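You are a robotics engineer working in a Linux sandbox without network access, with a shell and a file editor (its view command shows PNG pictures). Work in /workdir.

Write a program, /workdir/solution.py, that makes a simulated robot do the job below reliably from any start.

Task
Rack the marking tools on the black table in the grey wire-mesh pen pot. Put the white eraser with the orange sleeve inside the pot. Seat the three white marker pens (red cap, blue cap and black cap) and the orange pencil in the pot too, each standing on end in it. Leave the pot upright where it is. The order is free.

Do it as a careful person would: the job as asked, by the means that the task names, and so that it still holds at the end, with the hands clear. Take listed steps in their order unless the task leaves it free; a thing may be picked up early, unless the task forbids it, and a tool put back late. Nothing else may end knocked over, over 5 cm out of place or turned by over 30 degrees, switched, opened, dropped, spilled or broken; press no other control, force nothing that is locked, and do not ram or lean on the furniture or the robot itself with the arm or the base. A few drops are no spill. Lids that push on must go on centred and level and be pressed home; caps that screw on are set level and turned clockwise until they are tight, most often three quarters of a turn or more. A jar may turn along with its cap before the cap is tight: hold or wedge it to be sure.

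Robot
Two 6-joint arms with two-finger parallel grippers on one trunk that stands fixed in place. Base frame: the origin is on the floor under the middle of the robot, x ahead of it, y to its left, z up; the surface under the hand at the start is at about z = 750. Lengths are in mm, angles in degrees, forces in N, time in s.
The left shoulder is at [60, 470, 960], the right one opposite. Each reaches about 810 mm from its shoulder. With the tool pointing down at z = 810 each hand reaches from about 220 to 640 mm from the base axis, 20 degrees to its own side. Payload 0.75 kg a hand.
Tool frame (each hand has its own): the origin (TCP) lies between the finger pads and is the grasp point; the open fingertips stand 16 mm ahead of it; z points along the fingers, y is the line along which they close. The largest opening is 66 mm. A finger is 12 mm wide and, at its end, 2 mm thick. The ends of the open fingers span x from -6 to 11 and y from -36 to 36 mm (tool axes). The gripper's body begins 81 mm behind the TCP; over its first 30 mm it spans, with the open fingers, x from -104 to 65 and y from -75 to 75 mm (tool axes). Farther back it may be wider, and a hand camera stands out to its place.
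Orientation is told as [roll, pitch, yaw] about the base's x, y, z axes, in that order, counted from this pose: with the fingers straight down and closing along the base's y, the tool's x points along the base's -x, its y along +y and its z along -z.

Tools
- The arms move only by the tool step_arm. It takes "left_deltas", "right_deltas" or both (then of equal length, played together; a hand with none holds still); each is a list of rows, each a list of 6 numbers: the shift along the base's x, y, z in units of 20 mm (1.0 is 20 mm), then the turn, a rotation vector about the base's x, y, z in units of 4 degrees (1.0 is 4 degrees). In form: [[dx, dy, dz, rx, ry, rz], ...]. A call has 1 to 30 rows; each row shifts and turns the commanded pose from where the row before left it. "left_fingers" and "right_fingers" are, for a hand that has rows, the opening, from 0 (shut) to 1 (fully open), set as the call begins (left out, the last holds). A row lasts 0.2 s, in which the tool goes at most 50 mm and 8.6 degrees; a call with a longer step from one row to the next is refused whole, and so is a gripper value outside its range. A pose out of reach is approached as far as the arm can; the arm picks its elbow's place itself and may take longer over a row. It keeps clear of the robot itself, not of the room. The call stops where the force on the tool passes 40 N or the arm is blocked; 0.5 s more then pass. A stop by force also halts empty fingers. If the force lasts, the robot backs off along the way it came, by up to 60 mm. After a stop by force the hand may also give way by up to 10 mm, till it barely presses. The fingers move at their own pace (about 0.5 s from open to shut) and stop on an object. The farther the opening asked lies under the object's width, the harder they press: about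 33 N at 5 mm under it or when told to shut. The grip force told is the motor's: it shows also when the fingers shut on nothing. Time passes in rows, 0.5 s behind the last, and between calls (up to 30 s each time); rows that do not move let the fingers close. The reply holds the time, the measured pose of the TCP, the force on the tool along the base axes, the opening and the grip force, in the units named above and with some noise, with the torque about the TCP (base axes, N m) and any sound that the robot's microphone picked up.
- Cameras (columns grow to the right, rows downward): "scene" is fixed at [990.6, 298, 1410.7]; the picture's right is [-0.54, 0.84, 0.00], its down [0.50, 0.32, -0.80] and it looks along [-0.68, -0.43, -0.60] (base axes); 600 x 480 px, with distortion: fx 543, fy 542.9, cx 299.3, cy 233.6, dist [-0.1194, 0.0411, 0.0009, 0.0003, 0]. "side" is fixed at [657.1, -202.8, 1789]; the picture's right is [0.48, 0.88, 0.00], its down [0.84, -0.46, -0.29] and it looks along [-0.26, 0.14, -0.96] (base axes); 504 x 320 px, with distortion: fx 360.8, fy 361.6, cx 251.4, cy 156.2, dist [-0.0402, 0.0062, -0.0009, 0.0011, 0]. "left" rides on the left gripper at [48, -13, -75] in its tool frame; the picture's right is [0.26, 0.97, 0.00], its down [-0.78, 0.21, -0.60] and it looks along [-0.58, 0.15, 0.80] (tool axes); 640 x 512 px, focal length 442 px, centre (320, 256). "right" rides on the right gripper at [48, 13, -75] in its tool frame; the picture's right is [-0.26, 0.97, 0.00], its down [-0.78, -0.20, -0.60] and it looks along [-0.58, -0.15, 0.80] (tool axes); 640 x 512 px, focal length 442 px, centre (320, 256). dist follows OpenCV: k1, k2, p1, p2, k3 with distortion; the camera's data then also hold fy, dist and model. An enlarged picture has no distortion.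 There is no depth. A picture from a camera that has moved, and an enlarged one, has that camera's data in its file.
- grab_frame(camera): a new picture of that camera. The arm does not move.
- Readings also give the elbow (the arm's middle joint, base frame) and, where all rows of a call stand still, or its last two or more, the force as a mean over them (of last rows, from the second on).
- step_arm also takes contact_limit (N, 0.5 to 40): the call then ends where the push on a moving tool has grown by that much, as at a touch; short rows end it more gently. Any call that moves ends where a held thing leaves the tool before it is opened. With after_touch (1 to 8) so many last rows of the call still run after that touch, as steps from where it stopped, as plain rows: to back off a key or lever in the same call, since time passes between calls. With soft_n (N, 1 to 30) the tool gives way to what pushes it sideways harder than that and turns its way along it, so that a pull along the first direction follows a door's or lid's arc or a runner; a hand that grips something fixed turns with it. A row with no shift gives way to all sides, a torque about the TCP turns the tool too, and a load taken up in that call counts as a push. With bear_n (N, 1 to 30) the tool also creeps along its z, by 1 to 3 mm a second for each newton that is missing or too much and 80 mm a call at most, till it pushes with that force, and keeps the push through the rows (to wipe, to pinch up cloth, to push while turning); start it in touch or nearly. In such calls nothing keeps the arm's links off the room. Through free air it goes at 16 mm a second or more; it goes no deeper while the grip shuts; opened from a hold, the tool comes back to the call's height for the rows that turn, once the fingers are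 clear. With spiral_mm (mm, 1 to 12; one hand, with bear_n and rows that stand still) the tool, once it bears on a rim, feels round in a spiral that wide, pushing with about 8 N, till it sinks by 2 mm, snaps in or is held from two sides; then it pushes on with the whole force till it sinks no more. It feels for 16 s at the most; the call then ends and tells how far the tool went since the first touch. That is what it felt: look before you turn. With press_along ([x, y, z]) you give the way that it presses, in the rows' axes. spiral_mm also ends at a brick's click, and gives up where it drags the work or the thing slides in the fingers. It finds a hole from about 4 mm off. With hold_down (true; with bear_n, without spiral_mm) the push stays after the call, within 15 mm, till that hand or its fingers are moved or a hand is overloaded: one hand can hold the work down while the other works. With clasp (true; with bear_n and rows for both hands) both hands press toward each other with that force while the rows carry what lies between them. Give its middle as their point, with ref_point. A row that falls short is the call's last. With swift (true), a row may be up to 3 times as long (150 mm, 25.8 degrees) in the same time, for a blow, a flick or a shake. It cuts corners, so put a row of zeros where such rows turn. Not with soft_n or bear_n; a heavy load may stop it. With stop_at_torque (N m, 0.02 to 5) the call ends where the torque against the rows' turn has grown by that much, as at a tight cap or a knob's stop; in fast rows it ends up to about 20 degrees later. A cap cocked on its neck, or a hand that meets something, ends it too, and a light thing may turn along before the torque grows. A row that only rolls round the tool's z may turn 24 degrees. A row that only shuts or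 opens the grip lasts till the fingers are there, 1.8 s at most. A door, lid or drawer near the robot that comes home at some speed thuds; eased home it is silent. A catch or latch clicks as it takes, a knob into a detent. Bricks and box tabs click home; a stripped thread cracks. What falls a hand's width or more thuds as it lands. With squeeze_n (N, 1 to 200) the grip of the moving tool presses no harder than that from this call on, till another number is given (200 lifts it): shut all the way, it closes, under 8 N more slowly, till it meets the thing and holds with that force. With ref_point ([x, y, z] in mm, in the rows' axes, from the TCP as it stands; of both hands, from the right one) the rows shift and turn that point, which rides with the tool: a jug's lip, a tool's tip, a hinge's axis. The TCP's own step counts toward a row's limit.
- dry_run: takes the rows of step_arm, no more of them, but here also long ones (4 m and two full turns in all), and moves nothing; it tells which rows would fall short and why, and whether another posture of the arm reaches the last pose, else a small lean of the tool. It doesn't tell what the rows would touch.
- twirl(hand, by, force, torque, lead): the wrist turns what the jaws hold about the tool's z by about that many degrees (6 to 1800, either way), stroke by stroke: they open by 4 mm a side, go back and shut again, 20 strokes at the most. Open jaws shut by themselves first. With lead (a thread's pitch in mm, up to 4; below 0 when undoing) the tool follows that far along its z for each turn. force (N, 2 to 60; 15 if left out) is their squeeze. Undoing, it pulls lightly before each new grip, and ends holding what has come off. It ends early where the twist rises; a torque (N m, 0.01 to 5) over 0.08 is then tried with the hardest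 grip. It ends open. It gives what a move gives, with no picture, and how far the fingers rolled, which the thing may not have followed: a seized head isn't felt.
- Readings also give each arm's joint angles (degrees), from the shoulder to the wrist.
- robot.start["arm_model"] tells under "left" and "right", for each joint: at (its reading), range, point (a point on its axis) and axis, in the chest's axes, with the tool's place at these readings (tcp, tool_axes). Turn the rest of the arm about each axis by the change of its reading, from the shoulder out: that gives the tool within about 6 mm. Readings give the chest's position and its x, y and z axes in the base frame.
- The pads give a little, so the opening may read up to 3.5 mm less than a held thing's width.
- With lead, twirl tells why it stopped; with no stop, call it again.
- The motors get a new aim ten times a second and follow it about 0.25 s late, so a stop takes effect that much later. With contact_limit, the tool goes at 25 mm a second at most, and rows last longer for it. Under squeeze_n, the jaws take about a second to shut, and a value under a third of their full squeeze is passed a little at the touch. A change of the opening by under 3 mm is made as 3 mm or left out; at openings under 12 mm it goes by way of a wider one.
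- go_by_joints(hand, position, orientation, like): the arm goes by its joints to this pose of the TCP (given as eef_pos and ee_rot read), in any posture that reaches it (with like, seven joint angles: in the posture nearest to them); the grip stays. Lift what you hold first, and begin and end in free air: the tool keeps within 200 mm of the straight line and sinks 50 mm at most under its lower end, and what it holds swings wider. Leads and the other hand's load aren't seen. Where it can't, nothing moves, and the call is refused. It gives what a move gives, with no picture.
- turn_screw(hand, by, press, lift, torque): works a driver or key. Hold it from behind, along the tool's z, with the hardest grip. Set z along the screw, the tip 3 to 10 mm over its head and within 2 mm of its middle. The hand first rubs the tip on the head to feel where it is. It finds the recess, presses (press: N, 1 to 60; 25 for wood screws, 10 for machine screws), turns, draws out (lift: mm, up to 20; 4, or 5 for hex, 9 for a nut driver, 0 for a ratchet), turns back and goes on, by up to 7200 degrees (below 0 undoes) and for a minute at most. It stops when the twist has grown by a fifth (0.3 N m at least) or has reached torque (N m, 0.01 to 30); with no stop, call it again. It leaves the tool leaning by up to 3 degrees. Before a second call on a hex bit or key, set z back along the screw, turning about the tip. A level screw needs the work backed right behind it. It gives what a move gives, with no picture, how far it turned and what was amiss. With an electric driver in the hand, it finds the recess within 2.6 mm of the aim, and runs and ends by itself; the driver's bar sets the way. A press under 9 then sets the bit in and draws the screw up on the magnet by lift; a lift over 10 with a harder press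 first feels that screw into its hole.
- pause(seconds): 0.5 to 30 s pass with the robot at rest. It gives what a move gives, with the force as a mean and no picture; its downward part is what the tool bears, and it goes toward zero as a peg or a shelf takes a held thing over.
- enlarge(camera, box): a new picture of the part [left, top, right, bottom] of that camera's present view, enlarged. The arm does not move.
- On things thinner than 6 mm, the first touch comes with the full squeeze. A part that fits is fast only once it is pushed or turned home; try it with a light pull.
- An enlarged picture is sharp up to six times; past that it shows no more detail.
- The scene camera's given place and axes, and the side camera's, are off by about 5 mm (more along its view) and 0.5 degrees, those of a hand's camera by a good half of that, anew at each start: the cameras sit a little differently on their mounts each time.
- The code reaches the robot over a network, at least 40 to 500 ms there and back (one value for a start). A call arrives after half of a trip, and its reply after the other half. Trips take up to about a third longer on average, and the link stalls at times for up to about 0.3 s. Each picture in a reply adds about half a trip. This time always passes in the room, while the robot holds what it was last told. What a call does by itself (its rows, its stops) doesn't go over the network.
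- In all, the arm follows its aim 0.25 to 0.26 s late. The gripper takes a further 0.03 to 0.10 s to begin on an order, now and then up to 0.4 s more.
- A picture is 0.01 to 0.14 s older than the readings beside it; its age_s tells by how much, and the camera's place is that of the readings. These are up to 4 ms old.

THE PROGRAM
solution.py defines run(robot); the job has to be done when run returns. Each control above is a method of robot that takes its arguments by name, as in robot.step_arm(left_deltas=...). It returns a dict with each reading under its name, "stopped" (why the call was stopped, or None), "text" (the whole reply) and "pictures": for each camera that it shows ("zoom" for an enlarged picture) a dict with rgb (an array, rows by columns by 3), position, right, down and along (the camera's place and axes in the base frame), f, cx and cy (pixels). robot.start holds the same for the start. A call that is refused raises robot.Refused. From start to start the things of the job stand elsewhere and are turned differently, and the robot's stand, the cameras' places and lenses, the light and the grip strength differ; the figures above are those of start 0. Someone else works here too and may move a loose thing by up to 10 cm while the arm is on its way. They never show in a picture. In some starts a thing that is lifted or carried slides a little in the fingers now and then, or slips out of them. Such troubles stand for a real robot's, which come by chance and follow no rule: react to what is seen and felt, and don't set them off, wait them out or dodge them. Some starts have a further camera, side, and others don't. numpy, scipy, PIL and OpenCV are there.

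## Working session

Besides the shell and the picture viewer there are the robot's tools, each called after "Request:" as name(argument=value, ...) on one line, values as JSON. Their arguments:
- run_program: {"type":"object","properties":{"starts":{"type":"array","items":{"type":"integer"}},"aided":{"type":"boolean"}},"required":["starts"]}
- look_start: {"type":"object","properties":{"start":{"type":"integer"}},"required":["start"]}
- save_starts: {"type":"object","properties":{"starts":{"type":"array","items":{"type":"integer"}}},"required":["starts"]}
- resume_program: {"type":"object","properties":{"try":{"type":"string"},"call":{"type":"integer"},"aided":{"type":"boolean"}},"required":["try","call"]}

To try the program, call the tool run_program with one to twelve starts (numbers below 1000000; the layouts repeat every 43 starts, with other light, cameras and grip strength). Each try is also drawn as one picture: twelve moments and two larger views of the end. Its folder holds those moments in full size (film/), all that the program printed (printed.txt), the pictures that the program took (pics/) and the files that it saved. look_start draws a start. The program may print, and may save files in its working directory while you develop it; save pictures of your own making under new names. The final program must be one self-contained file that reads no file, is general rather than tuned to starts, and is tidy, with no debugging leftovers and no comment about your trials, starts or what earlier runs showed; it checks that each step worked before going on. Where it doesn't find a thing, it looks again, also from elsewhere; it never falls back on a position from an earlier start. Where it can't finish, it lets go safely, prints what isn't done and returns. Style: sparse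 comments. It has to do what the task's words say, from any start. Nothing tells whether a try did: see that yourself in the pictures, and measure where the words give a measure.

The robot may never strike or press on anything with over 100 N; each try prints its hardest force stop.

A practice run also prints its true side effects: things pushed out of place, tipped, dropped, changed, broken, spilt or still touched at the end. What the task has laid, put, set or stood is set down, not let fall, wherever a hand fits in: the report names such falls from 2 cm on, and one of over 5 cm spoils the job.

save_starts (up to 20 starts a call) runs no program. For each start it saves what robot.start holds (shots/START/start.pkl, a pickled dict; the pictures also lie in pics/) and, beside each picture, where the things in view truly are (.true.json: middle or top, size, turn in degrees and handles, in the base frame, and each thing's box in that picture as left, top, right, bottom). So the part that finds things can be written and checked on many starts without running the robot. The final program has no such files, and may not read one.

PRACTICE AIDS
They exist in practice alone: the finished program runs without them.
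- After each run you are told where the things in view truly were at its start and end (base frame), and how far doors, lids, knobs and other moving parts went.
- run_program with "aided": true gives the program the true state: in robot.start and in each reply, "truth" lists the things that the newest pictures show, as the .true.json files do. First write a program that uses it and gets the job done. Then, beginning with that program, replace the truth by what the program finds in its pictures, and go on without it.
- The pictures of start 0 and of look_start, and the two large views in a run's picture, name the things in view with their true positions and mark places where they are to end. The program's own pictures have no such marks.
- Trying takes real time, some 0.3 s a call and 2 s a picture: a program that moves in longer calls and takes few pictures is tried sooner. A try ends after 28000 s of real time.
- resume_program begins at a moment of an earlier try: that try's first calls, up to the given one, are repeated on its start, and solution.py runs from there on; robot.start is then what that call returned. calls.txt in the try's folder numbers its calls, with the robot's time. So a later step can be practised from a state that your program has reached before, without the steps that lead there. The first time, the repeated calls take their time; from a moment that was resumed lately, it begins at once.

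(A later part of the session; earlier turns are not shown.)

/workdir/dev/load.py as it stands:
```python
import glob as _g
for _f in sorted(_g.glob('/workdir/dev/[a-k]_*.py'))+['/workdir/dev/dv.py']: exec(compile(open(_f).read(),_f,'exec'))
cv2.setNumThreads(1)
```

```bash
cd /workdir/dev && cat h_eyes.py
```

```text
# ---------------------------------------------------------------- looking

ENOUGH = {"pot": 0.2, "eraser": 0.5, "pencil": 0.42, "red marker": 0.42, "blue marker": 0.42, "black marker": 0.33}
FAVOUR = 0.12
HELD = spread(3, 0.5, 3, 1, 4, 1)
LOOSE = spread(3, 3, 2, 4, 4, 4)
FLOOR = TABLE + POT.floor
PINCH = vec(2, 0, 10)


def tinted(view, pose):
    """Whether a marker's barrel has a red or a blue cap at either end."""
    for option in (pose, twin("black marker", pose)):
        cap = strip(view, option, 28, 60, vec(-3, 0, 3))
        if cap is not None:
            r, g, b = cap.mean(0)
            if max(r - max(g, b), b - r) > 0.3 * (cap.mean() + 25):
                return True
    return False


def inside(name, pose, pot, margin=0.0):
    balls = placed(SHAPES[name].balls, pose)
    low = balls[balls[:, 2] < TABLE + POT.height]
    return len(low) > 0 and (norm(low[:, :2] - pot[:2], axis=1) + low[:, 3]).max() < POT.inner + margin


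def pen_guesses(name, pose, pot):
    """Ways in which a pen may have come to stand in the pot."""
    room, (foot, top) = POT.inner - SHAPES[name].radius, ends(name, pose)
    flips = (1,) if on_end(pose) and inside(name, pose, pot, 6) else (1, -1)
    fine, coarse = (spots[norm(spots, axis=1) < room + 1] for spots in (grid(35, 3.5), grid(32, 8)))
    rim = [room * bearing(a)[:2] for a in np.radians(np.arange(0, 360, 10))]
    lines = [(a, a) for a in fine] + [((foot - pot)[:2], b) for b in fine] + [(a, b) for a in coarse for b in rim]
    for a, b in lines:
        way = unit(vec(*(b - a), POT.height - POT.floor))
        middle = vec(*(pot[:2] + a), FLOOR + 1) + way * SHAPES[name].length / 2
        for flip in flips:
            yield Pose(middle, rot_of(turn_between(top - foot, way)) @ pose.R @ np.diag([flip, flip, 1]))


def eraser_guesses(pot):
    """Ways in which the eraser may stand, lean or lie in the pot."""
    chance = np.random.default_rng(0)
    for _ in range(4500):
        pitch = chance.choice([0, math.pi / 2, -math.pi / 2, chance.uniform(-1.4, 1.4), chance.uniform(-1.4, 1.4)])
        R = rot_z(chance.uniform(0, 2 * math.pi)) @ rot_y(pitch) @ rot_of((chance.choice([0, 0, math.pi / 2]), 0, 0))
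        spot = (POT.inner - 8 - 14 * math.cos(pitch)) * chance.uniform(-1, 1, 2)
        pose = Pose((*(pot[:2] + spot), FLOOR + np.abs(R[2]) @ Eraser.half), R)
        if inside("eraser", pose, pot, -1):
            yield pose


class Eyes:
    def __init__(self, robot, belief, arms):
        self.robot, self.belief, self.arms = robot, belief, arms
        self.fixed = {camera: View(picture, camera) for camera, picture in robot.start["pictures"].items()
                      if camera in ("scene", "side")}
        self.racked, self.facing, self.backgrounds = [], {}, {}
        self.ruled_out, self.sightings = ({name: [] for name in SHAPES} for _ in range(2))
        self.bare = self.clear = None

    def view(self, camera, about=None, reach=0):
        """A new picture, if asked enlarged about a point; None where that point is out of the picture."""
        if about is None:
            picture = self.robot.grab_frame(camera=camera)["pictures"][camera]
        else:
            wide = self.fixed[camera]
            wide.pose = self.belief.camera(wide)
            uv, half = wide.pixels(about), max(reach * wide.scale(about), 20)
            if np.any(uv < 0) or np.any(uv > wide.size):
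                return None
            box = np.r_[np.maximum(uv - half, 0), np.minimum(uv + half, wide.size - 1)]
            picture = self.robot.enlarge(camera=camera, box=[int(v) for v in box])["pictures"]["zoom"]
        view = View(picture, camera)
        if camera in HANDS:
            tool = view.told @ self.belief.mount[camera].inv()
            self.belief.arm_at(camera, solve(camera, tool))
            hide_fingers(view, tool, self.arms.opening[camera])
        self.furnish(view)
        return view

    def views(self, hand, about, reach):
        views = [self.view(hand)] + [self.view(camera, about, reach) for camera in self.fixed]
        return [view for view in views if view]

    def furnish(self, *views):
        for view in views:
            view.pose, view.blockers = self.belief.camera(view), self.belief.balls()
            for hand in HANDS:
                if hand != view.camera:
                    gripper = np.vstack([finger_balls(self.arms.opening[hand]), body_balls(hand)])
                    view.blockers[hand] = np.vstack([placed(gripper, self.belief.tool(hand)),
                                                     link_balls(hand, self.belief.q[hand])])

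    def plausible(self, view, name, match, pose):
        if match < ENOUGH[name] or name == "black marker" and tinted(view, pose):
            return False
        if name == "pot":
            return True
        own = placed(SHAPES[name].balls, pose)
        if any(np.mean(depths(own, balls) > 5) > 0.5 for balls in self.belief.balls([name]).values()):
            return False
        return "pot" not in self.belief.base or norm((pose.p - self.belief.pose("pot").p)[:2]) > 40

    def locate(self, view, name, reach=0):
        """The pose in which the view shows a thing, or None; reach widens the search on the table."""
        expected, cov = self.belief.pose(name), self.belief.doubt(view, name)
        sigma = math.sqrt(np.linalg.eigvalsh(cov[:3, :3])[-1])
        if not reach and Trace(view, name, expected).in_sight() < (0.3 if sigma < 8 else 0.15):
            return None
        fixed_in_place, options = self.belief.holder[name] or name in self.racked, []
        leeway = 2 * cov + spread(1, 1, 0.5, 0.3, 0.3, 0.5)
        if fixed_in_place or sigma < 8:
            pose = refine([view], name, expected, leeway, 2 * sigma + 2)
            options.append((Trace(view, name, pose).match(), pose))
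        if fixed_in_place:
            return options[0][1] if options[0][0] > 0.33 else None
        if on_end(expected):
            if not options or options[0][0] < 0.35:
                shifts = sorted(grid(min(3 * sigma + 6, 45), 3), key=norm)
                options = [pursue([view], name, [expected.moved((*shift, 0)) for shift in shifts], spread(3, 3, 2, 1, 1, 4))]
            if options[0][0] > (0.35 if sigma < 8 else 0.45):
                return options[0][1]
        if options and options[0][0] > ENOUGH[name] + 0.25:
            return options[0][1]
        doubt = min(math.sqrt(cov[2, 2]), 8)
        if options:
            options = [(match + FAVOUR, pose) for match, pose in options]
            match, pose = slide(view, name, expected, doubt)
            options.append((match + FAVOUR / 2, pose))
        options += search(view, [name], expected.p, min(3 * sigma + 12, 90) + reach, doubt, 2)[name]
        options = [(match, pose) for match, pose in options if self.plausible(view, name, match, pose)]
        return max(options, key=lambda entry: entry[0])[1] if options else None

    def turn_about(self, view, name, pose):
        """Weighs up which way round the pencil or the black marker lies, and returns its pose in the view."""
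        known = self.belief.pose(name)
        if pose.R[:, 0] @ known.R[:, 0] < 0:
            pose = twin(name, pose)
        evidence = right_way_round(view, name, pose) * min(view.scale(pose.p), 1.5)
        self.facing[name] = self.facing.get(name, 0) + float(np.clip(evidence, -3, 3))
        if self.facing[name] < 0:
            self.facing[name] *= -1
            self.belief.put(name, twin(name, known), on_table(name, 30, 15))
            pose = twin(name, pose)
        return settle(view, name, pose, 2)[1]

    def has_moved(self, view, name, pose):
        cov = self.belief.doubt(view, name)
        floor = 1.5 + 0.3 * math.sqrt(np.diag(cov)[:3].max())
        k = [0, 1] if name == "pot" else [0, 1, 5]
        miss = pose.minus(self.belief.pose(name))
        strain = miss[k] @ np.linalg.solve((cov + spread(floor, floor, 0, 0, 0, 2))[np.ix_(k, k)], miss[k])
        return strain > 16 or name == "eraser" and norm(miss[3:5]) > 0.7

    def lay(self, name, pose, reach=40):
        if name == "pot" and name in self.belief.base:
            shift = (pose.p - self.belief.pose(name).p) * (1, 1, 0)
            for other in self.racked:
                self.belief.put(other, self.belief.pose(other).moved(shift), LOOSE)
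        self.belief.put(name, resting(name, pose), on_table(name, reach, reach / 2))

    def observe(self, view, names=None, hunt=None):
        """Learns from a view and returns the things that it confirms; the small eraser is sought once the others are known."""
        belief, found = self.belief, {}
        names = names or [name for name in belief.base if name not in self.racked]
        if "eraser" in names and len(names) > 1 and not belief.holder["eraser"]:
            return self.observe(view, [name for name in names if name != "eraser"], hunt) | self.observe(view, ["eraser"], hunt)
        self.furnish(view)
        for name in names:
            pose = self.locate(view, name, 120 if name == hunt else 0)
            if pose is None:
                continue
            if not belief.holder[name] and name not in self.racked:
                if name in ("pencil", "black marker"):
                    pose = self.turn_about(view, name, pose)
                if self.has_moved(view, name, pose):
                    self.lay(name, pose)
            found[name] = pose
        if not found or belief.learn(view, found):
            return set(found)
        for left_out in found if len(found) > 1 else ():
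            rest = {name: pose for name, pose in found.items() if name != left_out}
            if belief.learn(view, rest, 25):
                return set(rest)
        return set()

    def shapes(self, names):
        return [placed(SHAPES[name].balls, self.belief.pose(name)) for name in names]

    def remember(self, view):
        self.backgrounds[view.camera] = view.without(self.shapes(self.belief.base))

    def mistaken(self, view, name, match, pose):
        """Whether a find has been ruled out, or was there already while the real thing lay elsewhere."""
        if any(norm(pose.p - place) < 25 for place in self.ruled_out[name]):
            return True
        background = self.backgrounds.get(view.camera)
        if not background or not self.sightings[name]:
            return False
        background.pose = self.belief.camera(background)
        return Trace(background, name, pose).match() > 0.6 * match

    def candidates(self, view, names, *area):
        """For each name, the places where the view shows such a thing, apart from the things already known."""
        view = view.without(self.shapes(name for name in self.belief.base if name != "pot" or self.racked))
        return {name: [(match, pose) for match, pose in options
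                       if self.plausible(view, name, match, pose) and not self.mistaken(view, name, match, pose)]
                for name, options in search(view, names, *area).items()}

    def discover(self, view, names, *area):
        """Searches a view for things whose places aren't known; last for those that others are easily taken for."""
        found = {}
        for late in (False, True):
            group = [name for name in names if (name in ("eraser", "black marker")) == late]
            for name, options in self.candidates(view, group, *area).items():
                if options:
                    found[name], self.facing[name] = options[0][1], 0.3
                    self.lay(name, found[name])
        if found:
            self.belief.learn(view, found)
        return set(found)

    def strays(self, view):
        """The things counted as racked that this view shows on the table."""
        return [name for name, options in self.candidates(view, self.racked).items()
                if options and options[0][0] > ENOUGH[name] + 0.1]

    def lose(self, name):
        """Forgets a thing's place, and shuns it if the thing was never seen there from near."""
        place = self.belief.pose(name).p
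        if all(norm(place - other) > 25 for other in self.sightings[name]):
            self.ruled_out[name].append(place)
        self.belief.drop(name)

    def map_table(self, view):
        bare, littered = clutter_of(view, self.shapes(self.belief.base))
        self.bare, self.clear = Margin(bare), Margin(~littered)

    def confirm(self, hand, name):
        """False if a camera has the thing's place in sight, yet none finds it there."""
        in_sight = False
        for camera in [hand, *self.fixed]:
            view = self.view(camera, None if camera == hand else self.belief.pose(name).p, 120)
            if view and name in self.observe(view):
                return True
            in_sight |= bool(view) and Trace(view, name, self.belief.pose(name)).in_sight() > 0.4
        return not in_sight

    def check_grip(self, views, name):
        """Finds how a held thing sits in the fingers, however it may have slid; returns all that the views confirm."""
        belief = self.belief
        hand = belief.holder[name]
        tool, grip = belief.tool(hand), belief.own_pose(name)
        guesses = [grip] + [Pose(PINCH, rot_y(a)) @ Pose(-PINCH) @ grip @ Pose((slide, 0, 0))
                            for a in np.radians(np.arange(-44, 45, 2)) for slide in range(-24, 25, 6)]
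        guesses = [tool @ guess for guess in guesses if abs(guess.inv()(PINCH)[0]) < SHAPES[name].length / 2 + 4]
        axes = np.kron(np.eye(2), tool.R)
        self.furnish(*views)
        score, pose = pursue(views, name, guesses or [tool @ grip], axes @ (HELD + spread(0, 1, 0, 0, 0, 0)) @ axes.T)
        if score > 0.28:
            belief.put(name, squared(name, tool.inv() @ pose), HELD, hand)
        return set().union(*(self.observe(view) for view in views))

    def check_racked(self, views, name, thorough=False, enough=0.25):
        """Finds how a thing stands in the pot; False if it isn't seen there."""
        belief = self.belief
        pose, pot = belief.pose(name), belief.pose("pot").p
        others = np.vstack([balls for other, balls in belief.balls([name]).items() if other in self.racked] + [[(0, 0, 0, 1)]])

        def allowed(option):
            return inside(name, option, pot, 4) and depths(placed(SHAPES[name].balls, option), others).max() < 6

        self.furnish(*views)
        score, found = pursue(views, name, [pose], LOOSE, allowed)
        if thorough or score < 0.4:
            guesses = eraser_guesses(pot) if name == "eraser" else pen_guesses(name, pose, pot)
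            score, found = pursue(views, name, [pose] + [guess for guess in guesses if allowed(guess)], LOOSE, allowed)
        if score < enough:
            return False
        belief.put(name, found, spread(1.5, 1.5, 1.5, 2, 2, 2))
        return True
```

View /workdir/runs/013_start21/film.png

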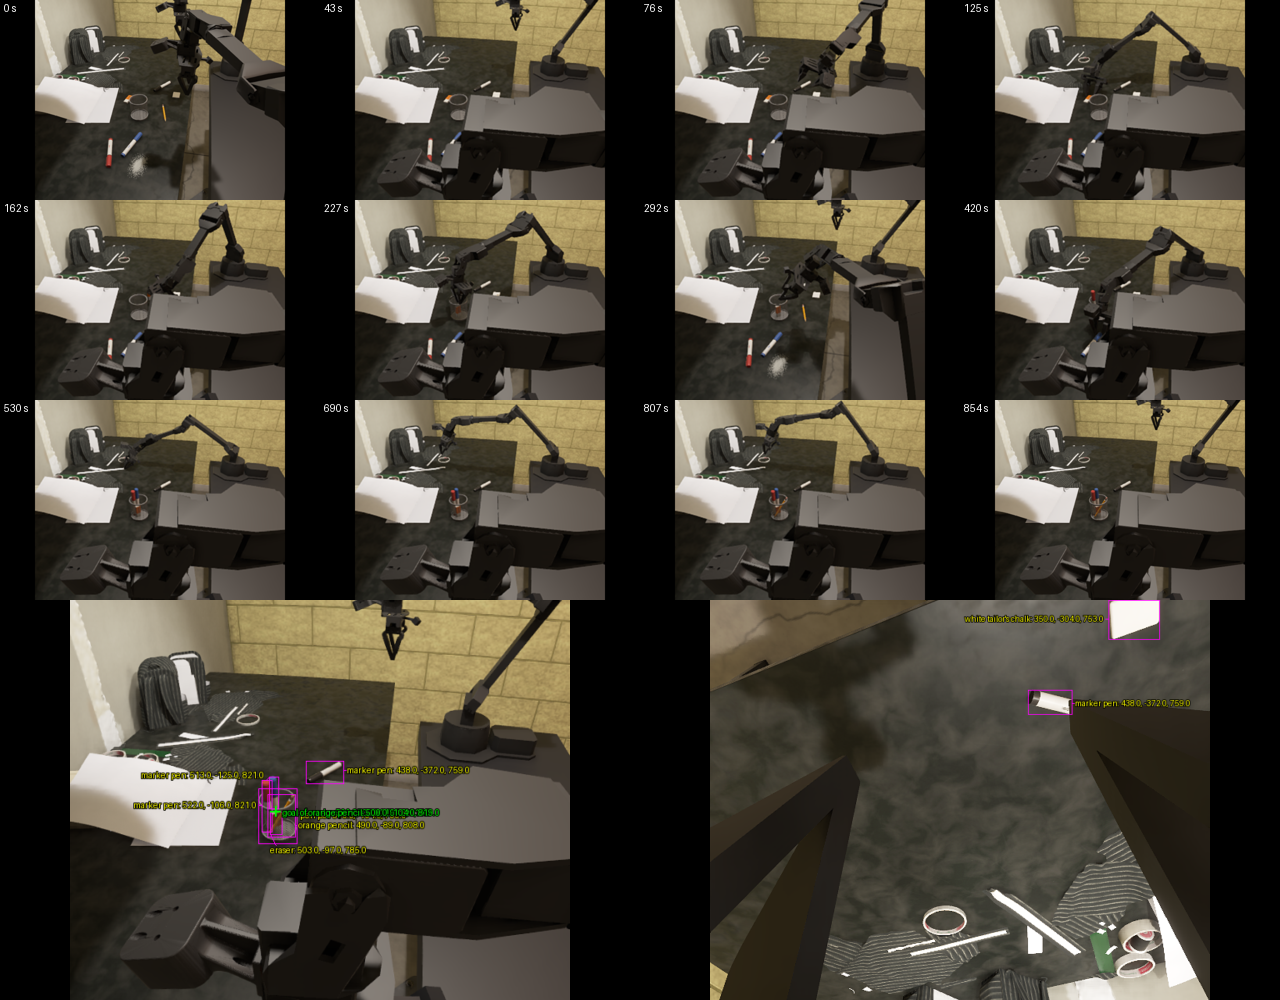

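```bash
cd /workdir/dev && ls ../runs/013_start21/pics | head -20; sed -n 1,26p ../runs/013_start21/dbg.txt | cut -c1-200; cat t29.py; cat dv.py; cat d_search.py
```

```text
000_left.json
000_left.png
000_right.json
000_right.png
000_scene.json
000_scene.png
000_side.json
000_side.png
003_scene.json
003_scene.png
004_scene.json
004_scene.png
005_side.json
005_side.png
006_scene.json
006_scene.png
007_zoom.json
007_zoom.png
009_zoom.json
009_zoom.png
[1] jump left
[2] jump right
lay black marker [ 742.6 -651.8  759. ]
[3] t=4 scene: bla[ 308.  -275.8   -0. ] m0.54
[5] t=4 side: 
===== eraser
lay black marker [ 770.5 -656.6  754.5]
[6] t=4 scene: bla[ 333.7 -281.    -0. ] m0.59
[6] t=4 scene: 
lay pencil [ 385.8 -138.6  753.8]
lay blue marker [477.7  83.6 759.6]
[7] t=4 side: blu[-1.7  3.1  0. ] m0.91; pen[-2.4  4.8  0.6] m0.95
lay red marker [550.4 141.2 759.1]
lay pot [497.1 -99.4 748. ]
[8] t=4 side: pot[-1.5 -2.1 -0. ] m0.55; red[-3.1 -3.3  0. ] m0.96
[9] t=4 scene: bla[ 334.8 -283.5   -0. ] m0.60
[9] t=4 scene: 
[10] t=4 side: 
[11] t=4 side: 
[12] t=4 side: 
[13] t=4 side: 
[14] t=4 side: 
[15] t=4 side: 
[16] t=4 side: 
lay eraser [ 592.3 -217.6  755.9]
[17] t=4 side: era[-0.7 -2.1 -0. ] m0.86
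exec(open('load.py').read())
run=sys.argv[1]
ims=show(run,[int(c) for c in sys.argv[2:]])
mont(ims,w=640,h=512)
import pickle, json, glob, os, sys, time
np.set_printoptions(precision=1, suppress=True, linewidth=200)
def truth_things(tr, view=None):
    out=[]
    for t in tr:
        n={'pen pot':'pot','eraser':'eraser','orange pencil':'pencil','marker pen':'marker'}.get(t['name'])
        if n: out.append((n,t))
    return out
def start_truth(i):
    s=pickle.load(open(f'/workdir/shots/{i}/start.pkl','rb'))
    v=View(s['pictures']['scene'],'scene'); res={}
    for n,t in truth_things(json.load(open(f'/workdir/shots/{i}/pics/000_scene.true.json'))['things']):
        x,y,_=t['centre']; yaw=rad(t['yaw'])
        if n=='marker':
            P=lying('red marker',x,y,yaw); P=P.moved(P.R[:,1]*-0.0)
            c=np.median(sample(v.rgb,v.pixels(P([[a,b,0] for a in range(30,60,4) for b in (-3,0,3)]))),0)
            res.setdefault('m',[]).append((c,P))
        else: res[n]=lying(n,x,y,yaw)
    m=res.pop('m'); m.sort(key=lambda a:a[0][0]-a[0][2])
    for n,(c,P) in zip(['blue marker','black marker','red marker'],m): res[n]=P
    return s,res
def draw(view, items, gain=1.0):
    im=np.clip(view.rgb[...,::-1]*gain,0,255).astype(np.uint8).copy()
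    im[view.clear<0.5]=im[view.clear<0.5]//2+np.array([40,0,0],np.uint8)
    for it in items:
        name,pose=it[:2]; col=it[2] if len(it)>2 else (0,255,0)
        t=Trace(view,name,pose)
        for u in t.uv[t.weight>0]:
            if np.all(np.abs(u)<3000): cv2.circle(im,(int(round(u[0]*4)),int(round(u[1]*4))),4,col,-1,cv2.LINE_AA,2)
    return im
from mont import mont
def tool_pose(o,h): return Pose(o[h+'_eef_pos'], Rotation.from_euler('xyz',o[h+'_ee_rot'],degrees=True).as_matrix()@DOWN)
def deg6(d): return np.r_[d[:3],np.degrees(d[3:])]
def unplain(o):
    if isinstance(o,tuple) and o and o[0]=='pose': return Pose(o[1],o[2])
    if isinstance(o,dict): return {k:unplain(v) for k,v in o.items()}
    return o
class Dummy: pass
_logs={}
def replay(run, call):
    """Eyes (with belief as before that picture) and the view taken at that call."""
    d=f'/workdir/runs/{run}'
    if run not in _logs: _logs[run]=pickle.load(open(d+'/log.pkl','rb'))
    e=[e for e in _logs[run] if e['pic'][0]==call][0]
    files=sorted((f for f in glob.glob(d+'/pics/*.png') if not os.path.basename(f).startswith('000_')),key=lambda f:int(os.path.basename(f).split('_')[0]))
    pic=dict(e['pic'][2]); pic['rgb']=cv2.imread(files[e['npic']-1])[...,::-1]
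    B=Belief()
    for k,v in unplain(e['belief']).items(): setattr(B,k,copy.deepcopy(v))
    E=Eyes.__new__(Eyes); E.belief=B; E.arms=Dummy(); E.arms.opening=e['opening']; E.racked=list(e['racked']); E.facing=dict(e['facing']); E.ruled_out={n:[] for n in SHAPES}; E.fixed={}; E.sightings={n:[] for n in SHAPES}; E.backgrounds={}
    v=View(pic,e['camera']); v.file=files[e['npic']-1]; v.truth=e['truth']; v.call=call
    if e['camera'] in HANDS: hide_fingers(v,v.told@B.mount[e['camera']].inv(),e['opening'][e['camera']])
    E.furnish(v)
    return E,v
import copy
def calls_of(run):
    if run not in _logs: _logs[run]=pickle.load(open(f'/workdir/runs/{run}/log.pkl','rb'))
    return [(e['pic'][0],e['camera']) for e in _logs[run]]
def show(run, calls, cols=3, w=520, gain=1.0):
    ims=[]
    for c in calls:
        E,v=replay(run,c); im=draw(v,[(n,E.belief.pose(n)) for n in E.belief.base],gain); im=cv2.resize(im,(640,512)); cv2.putText(im,f'{run[4:]} {c} {v.camera}',(4,20),0,0.7,(0,255,255),2); ims.append(im)
    return ims
def votes_pic(v,name,P,size=500,label=''):
    t=Trace(v,name,P); votes,seen=t.votes(); H=size/2
    im=v.rgb[...,::-1].astype(np.uint8).copy(); c0=np.clip(t.uv,0,v.size).mean(0); h=min(max(np.ptp(t.uv,axis=0).max()*.8,30),400)
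    M=np.array([[H/h,0,H-c0[0]*H/h],[0,H/h,H-c0[1]*H/h]]); im=cv2.warpAffine(im,M,(size,size))
    for u,a,s in zip(t.uv,votes,seen):
        q=M@np.r_[u,1]
        if np.abs(q).max()<3000: cv2.circle(im,(int(q[0]),int(q[1])),3,(255,0,0) if s==0 else (0,int(255*max(a,0)),int(255*min(1,1-a))),-1)
    cv2.putText(im,f'{label} {t.match():.2f}',(4,20),0,0.6,(0,255,255),2)
    return im


# ---------------------------------------------------------------- searching the table

AREA_MIDDLE, AREA_HALF = vec(480, 0), vec(350, 680)
HANDY_MIDDLE, HANDY_HALF = vec(465, 0), vec(255, 440)
CELL = 2.0


def plan_view(view, centre, half, z):
    """The picture laid on the level z, in a box about centre."""
    x, y = (c + np.arange(-int(h / CELL), int(h / CELL) + 1) * CELL for c, h in zip(centre, half))
    points = np.stack(np.broadcast_arrays(x[None], y[:, None], z), -1)
    uv = view.pixels(points)
    zoom = view.scale(np.r_[centre, z]) * CELL
    rgb = cv2.GaussianBlur(view.rgb, (0, 0), min(0.4 * zoom, 2)) if zoom > 1.5 else view.rgb
    seen = view.shows(uv) & ((points - view.pose.p) @ view.pose.R[:, 2] > 30)
    return sample(rgb, uv), seen, points[..., :2]


def pot_places(view, centre, half, count):
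    total = 0
    for z, share in ((97.6, 1.0), (10.8, 0.6)):
        rgb, seen, points = plan_view(view, centre, half + 50, TABLE + z)
        level = np.log(rgb.mean(2) + 12)
        thin = cv2.morphologyEx(level, cv2.MORPH_TOPHAT, np.ones((7, 7), np.uint8))
        r = np.hypot(*grid(50, CELL).T).reshape(51, 51)
        ring, beside = np.exp(-((r - 39.3) / 1.8) ** 2), np.exp(-((r - 47) / 2.5) ** 2)
        kernel = (ring / ring.sum() - beside / beside.sum()).astype(np.float32)
        total = total + share * cv2.filter2D(np.minimum(thin, 0.45) * seen, -1, kernel)
    total, points, out = total[25:-25, 25:-25], points[25:-25, 25:-25], []
    for _ in range(count):
        at = points[np.unravel_index(np.argmax(total), total.shape)]
        out.append(lying("pot", *at, 0))
        total[norm(points - at, axis=-1) < 14] = -9
    return out


class Turned:
    """Plan views turned so that things at one angle lie along their rows."""

    def __init__(self, maps, degrees):
        h, w = maps[0].shape
        c, s = abs(math.cos(rad(degrees))), abs(math.sin(rad(degrees)))
        size = (int(w * c + h * s), int(w * s + h * c))
        self.warp = cv2.getRotationMatrix2D((w / 2, h / 2), degrees, 1)
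        self.warp[:, 2] += (size[0] - w) / 2, (size[1] - h) / 2
        self.maps = [cv2.warpAffine(m, self.warp, size, borderMode=cv2.BORDER_REPLICATE) for m in maps]
        self.size, self.means, self.way = (w, h), {}, 1

    def box(self, layer, x, length, width, y=0):
        key = layer, int(length / CELL) | 1, int(width / CELL) | 1
        if key not in self.means:
            self.means[key] = cv2.blur(self.maps[layer], key[1:])
        return np.roll(self.means[key], (-round(y / CELL), -round(self.way * x / CELL)), (0, 1))

    def stripe(self, layer, x, length, width, beside, full):
        out = np.maximum(self.box(layer, x, length, width, beside), self.box(layer, x, length, width, -beside))
        return np.minimum((self.box(layer, x, length, width) - out) / full, 1)

    def likeness(self, name):
        box, stripe = self.box, self.stripe
        if name == "pencil":
            parts = [stripe(ORANGE, x, 22, 2, 10, 0.6) for x in (-37, -12, 12, 37)]
            beyond = np.maximum(box(ORANGE, 70, 12, 2), box(ORANGE, -62, 12, 2))
            score = 0.5 * np.min(parts, 0) + 0.5 * np.mean(parts, 0) - 0.2 * beyond
        else:
            barrel = np.sort([stripe(WHITE, x, 24, 6, 18, 0.7) for x in (-45, -20, 4)], 0)
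            ends = np.minimum(box(WHITE, 8, 14, 6) - box(WHITE, 30, 14, 6), box(WHITE, -49, 14, 6) - box(WHITE, -69, 14, 6))
            score = 0.3 * barrel[0] + 0.18 * barrel[1] + 0.12 * barrel[2] + 0.4 * np.minimum(ends, 1)
            cap = stripe(CAPS[name], 44, 38, 6, 18, 1.0 if name == "black marker" else 0.5)
            on_paper = np.min([box(WHITE, x, 24, 6) for x in (-45, -20, 4)], 0) - math.log(BRIGHT)
            score = np.maximum(score, 0.7 * np.minimum(cap, 4 * on_paper))
            if name == "black marker":
                tints = [stripe(layer, x, 34, 6, 18, 0.4) for layer in (RED, BLUE) for x in (44, -85)]
                score -= 0.5 * np.maximum(np.max(tints, 0), 0)
            else:
                score = np.minimum(0.5 * (score + cap), 2 * cap)
        return cv2.warpAffine(score, self.warp, self.size, flags=cv2.WARP_INVERSE_MAP | cv2.INTER_LINEAR)


def lying_places(view, names, centre, half, count):
    rgb, seen, points = plan_view(view, centre, half + 90, TABLE + 7)
    if not seen.any():
        return {name: [] for name in names}
    stack = layers_of(rgb)
    level = stack[GREY] + 25
    maps = [np.log(stack[WHITE] + 15), np.log(level), *(stack[[RED, BLUE, ORANGE]] / level), -np.log(level)]
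    maps = [np.where(seen, m, np.median(m[seen])).astype(np.float32) for m in maps]
    best = {name: (np.full(seen.shape, -9, np.float32), np.zeros(seen.shape)) for name in names}
    for degrees in range(0, 180, 5):
        turned = Turned(maps, degrees)
        for turned.way in (1, -1):
            for name, (top, yaw) in best.items():
                score = turned.likeness(name)
                yaw[score > top] = rad(degrees) + (turned.way < 0) * math.pi
                np.maximum(top, score, out=top)
    out = {name: [] for name in names}
    for name, (top, yaw) in best.items():
        top, yaw, at = (a[45:-45, 45:-45] for a in (top, yaw, points))
        for _ in range(count):
            k = np.unravel_index(np.argmax(top), top.shape)
            if top[k] > 0.15:
                out[name].append(lying(name, *at[k], yaw[k]))
            offset = np.abs((at - at[k]) @ rot_z(yaw[k])[:2, :2])
            top[(offset[..., 0] < 0.5 * SHAPES[name].length) & (offset[..., 1] < 14)] = -9
    return out


def eraser_places(view, centre, half, count):
    """For each patch of orange, the best few ways in which the eraser may rest there."""
    rgb, seen, points = plan_view(view, centre, half, TABLE + 10)
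    stack = layers_of(rgb)
    orange = (stack[ORANGE] / (stack[GREY] + 25) * seen).clip(0, 0.6)
    patch = cv2.blur(cv2.erode(orange, np.ones((3, 3))), (7, 7)) - cv2.morphologyEx(orange, cv2.MORPH_OPEN, np.ones((23, 23)))
    postures = (np.eye(3), rot_of((math.pi / 2, 0, 0)), rot_y(math.pi / 2), rot_y(-math.pi / 2))
    out = []
    for _ in range(count):
        k = np.unravel_index(np.argmax(patch), patch.shape)
        near = norm(points - points[k], axis=-1) < 36
        if patch[k] > 0.08:
            ray = vec(*np.average(points[near], 0, np.minimum(orange[near], 0.9 * patch[k]) ** 4), TABLE + 10) - view.pose.p
            out.append([])
            for posture in postures:
                guesses = [resting("eraser", Pose(R=rot_z(yaw) @ posture)) for yaw in np.radians(np.arange(0, 360, 12))]
                sleeves = [guess(vec(-11.5, 0, 0)) for guess in guesses]
                guesses = [guess.moved(view.pose.p + ray * (sleeve[2] - view.pose.p[2]) / ray[2] - sleeve)
                           for guess, sleeve in zip(guesses, sleeves)]
                out[-1] += sorted(guesses, key=lambda guess: -agreement([view], "eraser", guess, 2.5))[:2]
        patch[near] = -9
    return out


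def twin(name, pose):
    """The pose end for end that is easily mistaken for this one."""
    return pose @ Pose(({"black marker": -41.0, "pencil": -1.5}[name], 0, 0), rot_z(math.pi))


def strip(view, pose, x0, x1, ys, name=None):
    """Mean colours along lines beside a thing's axis, as seen from the camera; with its name, only where nothing is in front."""
    side = unit(np.cross(pose.R[:, 0], pose.p - view.pose.p))
    points = pose.p + np.linspace(x0, x1, 12)[None, :, None] * pose.R[:, 0] + ys[:, None, None] * side
    uv = view.pixels(points)
    seen = view.shows(uv).all(0) & (not name or ~view.blocked(points.mean(0), name))
    return sample(view.rgb, uv)[:, seen].mean(1) if seen.sum() > 5 else None


def right_way_round(view, name, pose):
    """Positive as far as the view speaks for this pose rather than its twin."""
    marks = []
    for option in (pose, twin(name, pose)):
        if name == "pencil":
            ends = [strip(view, option, *x, np.linspace(-1.5, 1.5, 3), name) for x in ((46, 55), (-56, -49))]
            if any(end is None for end in ends):
                return 0.0
            warmth = [(end[:, 0] - end[:, 2]).mean() / (end.mean() + 25) for end in ends]
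            marks.append(4 * (warmth[0] - warmth[1]))
        else:
            across = strip(view, option, 34, 62, np.arange(-13, 13.1, 1), name)
            if across is None:
                return 0.0
            marks.append(math.log(np.log(across.mean(1) + 8).std() + 0.02))
    return marks[0] - marks[1]


def settle(view, name, pose, doubt=0.0):
    """Fits a thing that rests on the table; doubt is how far off the camera's height may be."""
    tilt = doubt / 2.5
    pose = refine([view], name, pose, spread(6, 6, doubt, tilt, tilt, 0 if name == "pot" else 6))
    return Trace(view, name, pose).match(), pose


def slide(view, name, pose, doubt=0.0):
    """Like settle, but first moves a lying thing along its length, about which its long edges tell nothing."""
    best = settle(view, name, pose, doubt)
    if name == "pot" or on_end(pose):
        return best
    options = [best[1] @ Pose((x, 0, 0)) for x in range(-22, 23, 2) if abs(x) > 2]
    other = settle(view, name, max(options, key=lambda option: agreement([view], name, option, 1.2)), doubt)
    return other if other[0] > best[0] + 0.04 else best


def search(view, names, centre=None, reach=0, doubt=0.0, count=3):
    """For each name, the places on the table where it may be, as (match, pose), best first."""
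    centre, half = (AREA_MIDDLE, AREA_HALF) if centre is None else (centre[:2], vec(reach, reach))
    pens = [name for name in names if name not in ("pot", "eraser")]
    places = lying_places(view, pens, centre, half, count) if pens else {}
    for name in pens:
        variants = [Pose((x, 0, 0)) for x in (-8, 0, 8)] if name == "pencil" else [Pose(), Pose((88, 0, 0), rot_z(math.pi))]
        places[name] = [[pose @ variant for variant in variants] for pose in places[name]]
    if "pot" in names:
        places["pot"] = [[pose] for pose in pot_places(view, centre, half, count)]
    if "eraser" in names:
        places["eraser"] = eraser_places(view, centre, half + 30, count + 1)
    out = {}
    for name, groups in places.items():
        out[name] = []
        for group in groups:
            pose = max((settle(view, name, pose, doubt) for pose in group), key=lambda e: e[0] + 0.07 * (e[1].R[2, 2] > 0.7))[1]
            match, pose = slide(view, name, pose, doubt)
            if name in ("pencil", "black marker") and right_way_round(view, name, pose) < 0:
                match, pose = settle(view, name, twin(name, pose), doubt)
            remote = (np.abs(pose.p[:2] - HANDY_MIDDLE) - HANDY_HALF).max()
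            out[name].append((match - np.clip(remote / 150, 0, 0.2), pose))
        out[name].sort(key=lambda entry: -entry[0])
    return out


def agreement(views, name, pose, tolerance=0.0):
    """The match over several views, each counting as far as it has the thing in sight."""
    total, weight = 0.0, 0.0
    for view in views:
        trace, reach = Trace(view, name, pose), float(np.clip(tolerance * view.scale(pose.p), 1.5, 7))
        share = min(trace.in_sight(), 0.6)
        total += share * trace.match(reach, 0.8 if reach < 2.5 else 1.6 if reach < 5 else 3.0)
        weight += share
    return total / max(weight, 0.3)


def pursue(views, name, guesses, cov, allowed=lambda pose: True):
    """Tries guessed poses on the views and fits the best few; the first guess is favoured."""
    scores = np.array([agreement(views, name, pose, 2.2) for pose in guesses])
    tips = np.array([pose(np.diag(SHAPES[name].half)[:2]).ravel() for pose in guesses])
    best, k = (-1.0, guesses[0]), 0
    for attempt in range(min(7, len(guesses))):
        pose = refine(views, name, guesses[k], cov)
        score = agreement(views, name, pose)
        if score > best[0] + (0.06 if best[0] > 0 and attempt else 0) and allowed(pose):
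            best = (score, pose)
        scores[norm(tips - tips[k], axis=1) < 5] = -9
        k = np.argmax(scores)
    return best


def clutter_of(view, things):
    """Plan maps of where the table is bare, and of where something bright lies that is none of these things."""
    rgb, seen, points = plan_view(view, AREA_MIDDLE, AREA_HALF, TABLE + 4)
    level = np.log(cv2.GaussianBlur(rgb, (0, 0), 1.0).mean(2) + 15)
    usual = np.median(level[seen & (np.abs(points - (430, 0)) < (150, 400)).all(2)])
    ground = np.minimum(cv2.morphologyEx(level, cv2.MORPH_OPEN, np.ones((31, 31), np.uint8)), usual + 0.35)
    bright = (level - ground > 0.6) & plan_view(view.without(things), AREA_MIDDLE, AREA_HALF, TABLE + 4)[1]
    return seen & ~bright, cv2.morphologyEx(bright.astype(np.uint8), cv2.MORPH_OPEN, np.ones((3, 3))) > 0


class Margin:
    """How far points lie inside the marked part of a plan map."""

    def __init__(self, marked):
        self.depth = CELL * cv2.distanceTransform(marked.astype(np.uint8), cv2.DIST_L2, 3)

    def __call__(self, points):
        return sample(self.depth, (points[..., :2] - AREA_MIDDLE + AREA_HALF) / CELL)
```

```bash
cd /workdir/dev && cat b_view.py c_model.py
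```

```text
# ---------------------------------------------------------------- pictures

WHITE, GREY, RED, BLUE, ORANGE, DARK = range(6)
BRIGHT = 95


def layers_of(rgb):
    r, g, b = cv2.split(rgb)
    grey = (r + g + b) / 3
    return np.stack([np.minimum(np.minimum(r, g), b), grey, r - np.maximum(g, b), b - r,
                     np.minimum(r, 1.3 * g) - b, -np.maximum(np.maximum(r, g), b)])


def sample(image, uv):
    flat = uv.reshape(-1, uv.shape[-2], 2).astype(np.float32) if uv.ndim > 2 else uv[None].astype(np.float32)
    out = cv2.remap(image, flat, None, cv2.INTER_LINEAR, borderMode=cv2.BORDER_REPLICATE)
    return out.reshape(uv.shape[:-1] + image.shape[2:])


class View:
    def __init__(self, picture, camera):
        self.camera = camera
        self.rgb = np.asarray(picture["rgb"])[..., :3].astype(np.float32)
        axes = np.c_[picture["right"], picture["down"], picture["along"]]
        self.told = self.pose = Pose(picture["position"], Rotation.from_matrix(axes).as_matrix())
        self.f = vec(picture["f"], picture.get("fy", picture["f"]))
        self.c = vec(picture["cx"], picture["cy"])
        self.dist = picture.get("dist")
        self.size = vec(self.rgb.shape[1], self.rgb.shape[0])
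        self.clear = np.ones(self.rgb.shape[:2], np.float32)
        self.clear[[0, 1, -2, -1]] = 0
        self.clear[:, [0, 1, -2, -1]] = 0
        self.blockers = {}
        self.cache = {}

    def pixels(self, points):
        d = (np.asarray(points) - self.pose.p) @ self.pose.R
        xy = np.clip(d[..., :2] / np.maximum(d[..., 2:], 1.0), -4, 4)
        if self.dist is not None:
            k1, k2, p1, p2, k3 = self.dist
            x, y = xy[..., 0], xy[..., 1]
            r = np.minimum(x * x + y * y, 1.2)
            g = 1 + r * (k1 + r * (k2 + r * k3))
            xy = np.stack([x * g + 2 * p1 * x * y + p2 * (r + 2 * x * x),
                           y * g + p1 * (r + 2 * y * y) + 2 * p2 * x * y], -1)
        return xy * self.f + self.c

    def scale(self, points):
        """Pixels to the millimetre."""
        return self.f[0] / np.maximum((points - self.pose.p) @ self.pose.R[:, 2], 20.0)

    def shows(self, uv):
        return sample(self.clear, uv) > 0.9

    def blocked(self, points, name):
        """Which points lie behind the balls that stand for other things."""
        balls = [b for owner, b in self.blockers.items() if owner != name]
        if not balls:
            return np.zeros(len(points), bool)
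        balls = np.vstack(balls)
        centres, rays = balls[:, :3] - self.pose.p, points - self.pose.p
        along = unit(rays) @ centres.T
        inside = balls[:, 3] ** 2 - (centres ** 2).sum(1) + along ** 2
        return ((inside > 0) & (along > 0) & (along < norm(rays, axis=1)[:, None] - 2)).any(1)

    def layers(self, blur):
        if blur not in self.cache:
            self.cache[blur] = layers_of(cv2.GaussianBlur(self.rgb, (0, 0), blur))
        return self.cache[blur]

    def hide(self, points, margin=3):
        uv = np.clip(self.pixels(points), -3000, 3000)
        hull = cv2.convexHull(uv.round().astype(np.int32))
        cv2.fillConvexPoly(self.clear, hull, 0)
        cv2.polylines(self.clear, [hull], True, 0, 2 * margin + 1)

    def without(self, things):
        """The same view with these things, each a set of balls, blanked out."""
        view = copy.copy(self)
        view.clear = self.clear.copy()
        for balls in things:
            view.hide(np.vstack([balls[:, :3] + (balls[:, 3:] + 3) * way for way in np.r_[np.eye(3), -np.eye(3)]]), 2)
        return view


# ---------------------------------------------------------------- shapes
# An outline is a table of rows: point, tangent, outward direction, layer, weight, ridge width.

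def outline_rows(points, tangent, outward, layer, weight=1.0, ridge=0.0):
    rows = np.empty((len(points), 12))
    rows[:, :3], rows[:, 3:6], rows[:, 6:9] = points, tangent, outward
    rows[:, 9:] = layer, weight, ridge
    return rows


class Rod:
    """Round about its x axis. Sides are (from, to, radii, layer), rings (place, radius, way, layer, is an end)."""

    def __init__(self, length, radius, sides, rings):
        self.length, self.radius, self.sides, self.rings = length, radius, sides, rings
        self.rest, self.half = radius, vec(length / 2, radius, radius)
        x = np.linspace(-1, 1, int(length / max(radius, 5)) + 1) * (length / 2 - 0.7 * radius)
        self.balls = np.c_[x, 0 * x, 0 * x, 0 * x + radius]

    def outline(self, eye):
        x = vec(1, 0, 0)
        away = max(math.hypot(eye[1], eye[2]), self.radius + 1)
        front = unit(vec(0, eye[1], eye[2]))
        side = np.cross(x, front)
        out = []
        for s0, s1, r0, r1, layer in self.sides:
            t = np.linspace(0, 1, max(2, int((s1 - s0) / 4)))[:, None]
            s, r = s0 + (s1 - s0) * t, r0 + (r1 - r0) * t
            for sign in (-1, 1):
                n = sign * side * np.sqrt(1 - (r / away) ** 2) + front * r / away
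                tangent = x + n * (r1 - r0) / (s1 - s0)
                out.append(outline_rows(s * x + r * n, tangent, n, layer, 0.4 if layer == DARK else 1))
        for s, r, way, layer, end in self.rings:
            faces_eye = end and (eye[0] - s) * way > 0
            limit = 0.75 * math.acos(r / away * (-1 if faces_eye else 1))
            a = np.linspace(-limit, limit, 7 if r > 5 else 3)[:, None]
            n = (-front if faces_eye else front) * np.cos(a) + side * np.sin(a)
            out.append(outline_rows(s * x + r * n, np.cross(x, n), way * x, layer, 0.4 if layer == DARK else 1))
        return np.vstack(out)


def marker(colour):
    sides = [(-57, 16, 8.55, 8.55, WHITE), (24, 61, 8.9, 8.9, colour), (-66, -61, 8.55, 8.55, colour)]
    rings = [(-59.5, 8.55, -1, WHITE, False), (18.5, 8.55, 1, WHITE, False),
             (-67.5, 8.4, -1, colour, True), (67.3, 7.2, 1, colour, True)]
    if colour != DARK:
        rings.append((21.2, 8.9, -1, colour, False))
    return Rod(135, 9, sides, rings)


def pencil():
    sides = [(-45, 44, 3.75, 3.75, ORANGE), (49, 57, 2.9, 1.5, GREY), (-62.5, -59.5, 3.2, 3.2, GREY)]
    rings = [(-47.5, 3.7, -1, ORANGE, False), (-64, 2.4, -1, GREY, True), (60, 0.9, 1, GREY, False)]
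    return Rod(128, 3.6, sides, rings)


class Eraser:
    length, radius, rest, half = 62, 11, 6, vec(31, 11, 6)
    balls = np.array([(x, y, 0, 6.5) for x in np.linspace(-26, 26, 9) for y in (-5.5, 0, 5.5)])

    # Boxes: from, to, half width, half height, layer, and the ends that belong to them.
    parts = ((-30.3, 7.3, 11.2, 6.1, ORANGE, ()), (7.3, 30.8, 10.6, 5.6, WHITE, (1,)), (-30.8, -30.3, 10.6, 5.6, WHITE, (-1,)))

    def __init__(self):
        self.edges = []
        for x0, x1, hy, hz, layer, capped in self.parts:
            mid, half, axes = vec((x0 + x1) / 2, 0, 0), vec((x1 - x0) / 2, hy, hz), np.eye(3)
            for k, a, b in itertools.product(np.flatnonzero(half > 2), (-1, 1), (-1, 1)):
                faces = axes[(k + 1) % 3] * a, axes[(k + 2) % 3] * b
                t = np.linspace(-1, 1, int(half[k] / 1.7))[:, None] * (half[k] - 2)
                points = mid + sum(faces) * half + t * axes[k]
                shown = [n[0] in capped if n[0] else half[0] > 2 for n in faces]
                self.edges.append((points[0], faces, shown, [outline_rows(points, axes[k], n, layer) for n in faces[::-1]]))

    def outline(self, eye):
        out = []
        for point, faces, shown, rows in self.edges:
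            seen = [show and (eye - point) @ n > 0 for n, show in zip(faces, shown)]
            if seen[0] != seen[1]:
                out.append(rows[int(seen[1])])
        return np.vstack(out)


class Pot:
    radius, inner, height, floor, rest = 41, 37.5, 98, 4, 0
    balls = np.array([(*(39.3 * bearing(rad(a))[:2]), z, 2) for a in range(0, 360, 20) for z in (0, 97)])

    def outline(self, eye):
        a = np.linspace(0, 2 * math.pi, 60, endpoint=False)
        n = np.c_[np.cos(a), np.sin(a), 0 * a]
        tangent = np.cross(UP, n)
        return np.vstack([outline_rows(39.3 * n + 97.6 * UP, tangent, n, GREY, 1, 3.0),
                          outline_rows(40.7 * n + 10.8 * UP, tangent, n, GREY, 0.7)])


CAPS = {"red marker": RED, "blue marker": BLUE, "black marker": DARK}
SHAPES = {"pot": Pot(), "eraser": Eraser(), "pencil": pencil(), **{name: marker(cap) for name, cap in CAPS.items()}}
TOOLS = [name for name in SHAPES if name != "pot"]
POT = SHAPES["pot"]


def placed(balls, pose):
    return np.c_[pose(balls[:, :3]), balls[:, 3]]


def depths(balls, others):
    """How deep each of these balls lies in any of the others."""
    return (balls[:, 3:] + others[:, 3] - cdist(balls[:, :3], others[:, :3])).max(1)


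def lying(name, x, y, yaw):
    return Pose((x, y, TABLE + SHAPES[name].rest), rot_z(yaw))


def resting(name, pose):
    """The nearest pose in which a thing rests on the table."""
    if name != "eraser":
        return lying(name, *pose.p[:2], heading(pose.R[:, 0]))
    k = np.argmax(np.abs(pose.R[2]))
    R = rot_of(turn_between(pose.R[:, k] * np.sign(pose.R[2, k]), UP)) @ pose.R
    return Pose((*pose.p[:2], TABLE + Eraser.half[k]), R)


def on_end(pose):
    return abs(pose.R[2, 0]) > 0.7


def ends(name, pose):
    """The lower and the upper end of a thing."""
    half = pose.R[:, 0] * math.copysign(SHAPES[name].length / 2, pose.R[2, 0])
    return pose.p - half, pose.p + half


class Trace:
    """An outline as it falls in a picture."""

    def __init__(self, view, name, pose):
        rows = SHAPES[name].outline(pose.inv()(view.pose.p))
        self.view, self.points = view, rows[:, :3]
        self.layer, self.full = rows[:, 9].astype(int), rows[:, 10].sum()
        world = pose(np.stack([rows[:, :3], rows[:, :3] + 0.2 * rows[:, 3:6], rows[:, :3] + 0.2 * rows[:, 6:9]]))
        uv, ahead, out = view.pixels(world)
        normal = unit((ahead - uv)[:, ::-1] * (1, -1))
        self.uv, self.normal = uv, normal * np.sign(((out - uv) * normal).sum(1) + 1e-12)[:, None]
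        scale = view.scale(world[0])
        self.ridge = rows[:, 11] * scale
        self.weight = rows[:, 10] * (scale < view.f[0] / 21) * ~view.blocked(world[0], name)

    def contrast(self, uv, reach, blur):
        """How much the places uv (points x tries x 2) look like this outline."""
        stack = self.view.layers(blur)
        out = np.zeros(uv.shape[:2], np.float32)
        for layer in np.unique(self.layer):
            k = self.layer == layer
            ridge = self.ridge[k].max() > 0
            step = (self.normal[k] * (np.maximum(0.5 * self.ridge[k] + 0.8 * reach, 1.5)[:, None]
                                      if ridge else reach))[:, None]
            inner, outer = sample(stack[layer], uv[k] - step), sample(stack[layer], uv[k] + step)
            level = sample(stack[GREY], uv[k])
            if ridge:
                out[k] = (level - 0.35 * (inner + outer) - 0.3 * np.maximum(inner, outer)) / (0.2 * level + 10)
            else:
                out[k] = (inner - outer) / (0.25 * level + (8 if layer == DARK else 14))
        return out

    def votes(self, reach=1.5, blur=0.8):
        """For each point, how far the picture confirms it and how much it counts."""
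        inner, outer = (sample(self.view.layers(blur)[WHITE], self.uv + way * reach * self.normal) for way in (-1, 1))
        white_on_white = (self.layer == WHITE) & (outer > BRIGHT) & (inner > 0.45 * outer) & (inner < 1.3 * outer)
        votes = np.tanh(self.contrast(self.uv[:, None], reach, blur))[:, 0]
        return votes, self.view.shows(self.uv) * self.weight * ~white_on_white

    def in_sight(self):
        return (self.view.shows(self.uv) * self.weight).sum() / self.full

    def match(self, reach=1.5, blur=0.8):
        """How well the visible outline is confirmed, its weakest colour counting extra."""
        votes, seen = self.votes(reach, blur)
        parts = [self.layer == layer for layer in np.unique(self.layer) if layer not in (DARK, GREY)]
        parts = [votes[k] @ seen[k] / seen[k].sum() for k in parts if seen[k].sum() > 5]
        whole = votes @ seen / max(seen.sum(), 0.3 * self.full)
        told = seen.sum() / max(self.in_sight() * self.full, 1)
        return (0.6 * whole + 0.4 * min(parts + [whole])) * (0.65 + 0.35 * told)

    def edges(self, span):
        """Nearest fitting edges within span pixels: model points, picture places, normals, weights."""
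        t = np.arange(-span, span + 0.1, 0.5)
        uv = self.uv[:, None] + t[None, :, None] * self.normal[:, None]
        raw = self.contrast(uv, 1.5, 0.8)
        seen = self.view.shows(uv)
        best = np.argmax(np.minimum(raw, 1 + 0.1 * raw) * seen * np.exp(-0.5 * (t / span) ** 2), 1)
        rows = np.arange(len(raw))
        for _ in range(3):
            best = np.clip(best, 1, len(t) - 2)
            best = best + np.argmax(np.stack([raw[rows, best + i] for i in (-1, 0, 1)]), 0) - 1
        ok = (best > 0) & (best < len(t) - 1)
        best = np.clip(best, 1, len(t) - 2)
        a, b, c = (raw[rows, best + i] for i in (-1, 0, 1))
        offset = t[best] + 0.5 * np.clip(0.5 * (a - c) / np.minimum(a - 2 * b + c, -1e-6), -1, 1)
        weight = self.weight * np.clip(b, 0, 1) * ok * seen[rows, best] * (b > 0.15)
        k = weight > 0
        return self.points[k], (self.uv + offset[:, None] * self.normal)[k], self.normal[k], weight[k]


def fit(sights, place, cov, spans, seen_at=None):
    """Fits outlines to edges. A sight is (view, name); place(d) gives their poses for a change d of covariance cov.

    Returns the change, its new covariance and how far it strains the old one."""
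    n = len(cov)
    root = np.linalg.cholesky(cov + 1e-13 * np.eye(n))
    z, H = np.zeros(n), np.eye(n)
    for span in spans:
        poses = place(root @ z)
        found = [Trace(view, name, pose).edges(span) for (view, name), pose in zip(sights, seen_at or poses)]
        twists = np.array([[b.minus(a) for a, b in zip(poses, place(root @ (z + 0.01 * e)))] for e in np.eye(n)]) / 0.01
        for soft in (99, 99, 20, 5, 2) if seen_at else (span / 2, span / 4, span / 8):
            H, g = np.eye(n), z.copy()
            for k, pose in enumerate(place(root @ z)):
                (points, uv, normal, weight), view = found[k], sights[k][0]
                if len(points) < 4:
                    continue
                X = pose(points)
                miss = ((view.pixels(X + np.r_[np.zeros((1, 3)), 0.05 * np.eye(3)][:, None]) - uv) * normal).sum(2)
                slope = (miss[1:] - miss[0]).T / 0.05
                J = np.c_[slope, np.cross(X - pose.p, slope)] @ twists[:, k].T
                noise = np.hypot(0.6, 0.2 * view.scale(X))
                w = weight / (6 * noise ** 2) / (1 + (miss[0] / np.maximum(soft, noise)) ** 2)
                H += J.T @ (J * w[:, None])
                g += J.T @ (w * miss[0])
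            z = z - np.linalg.solve(H, g)
        seen_at = None
    return root @ z, root @ np.linalg.inv(H) @ root.T, z @ z


def refine(views, name, pose, cov, slack=4.0):
    """The pose near this one that fits the views best; slack is how far off it may be, in mm."""
    span = float(np.clip(slack * max(view.scale(pose.p) for view in views), 3, 14))
    d = fit([(view, name) for view in views], lambda d: [pose.moved(d[:3], d[3:])] * len(views),
            cov, (span, span / 2 + 1, 2.5))[0]
    return pose.moved(d[:3], d[3:])


# Cross sections of a finger: tool z, least and greatest x, inner and outer face from the gap's side.
FINGER = np.array([(16, -3, 8, 0, 2), (-30, -20, 18.5, 4.6, 24), (-38, -23, 20.5, 5.4, 26),
                   (-42, -25, 27, 5.8, 27), (-50, -26, 31, 6.6, 27.5), (-56, -22, 29, 7.2, 27.5)])


def finger_corners(section, side, opening):
    z, x0, x1, y0, y1 = section
    return [(x, side * (opening / 2 + y), z) for x in (x0, x1) for y in (y0, y1)]


def hide_fingers(view, tool, opening):
    for side in (-1, 1):
        for a, b in zip(FINGER, FINGER[1:]):
            view.hide(tool(finger_corners(a, side, opening) + finger_corners(b, side, opening)), 5)
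```

```bash
cd /workdir/dev && python3 t29.py 013_start21 3 5 230 232 235 241; cat ../runs/013_start21/pics/000_scene.json | head -40
```

```text
{"position": [264.2, 613.0, 1392.9], "right": [-0.9827, -0.1854, 0.0], "down": [-0.1068, 0.5662, -0.8173], "along": [0.1515, -0.8031, -0.5762], "f": 496.1, "cx": 299.3, "cy": 233.6, "fy": 496.0, "dist": [-0.1194, 0.0411, 0.0009, 0.0003, 0], "model": "radial", "age_s": 0.089}
```

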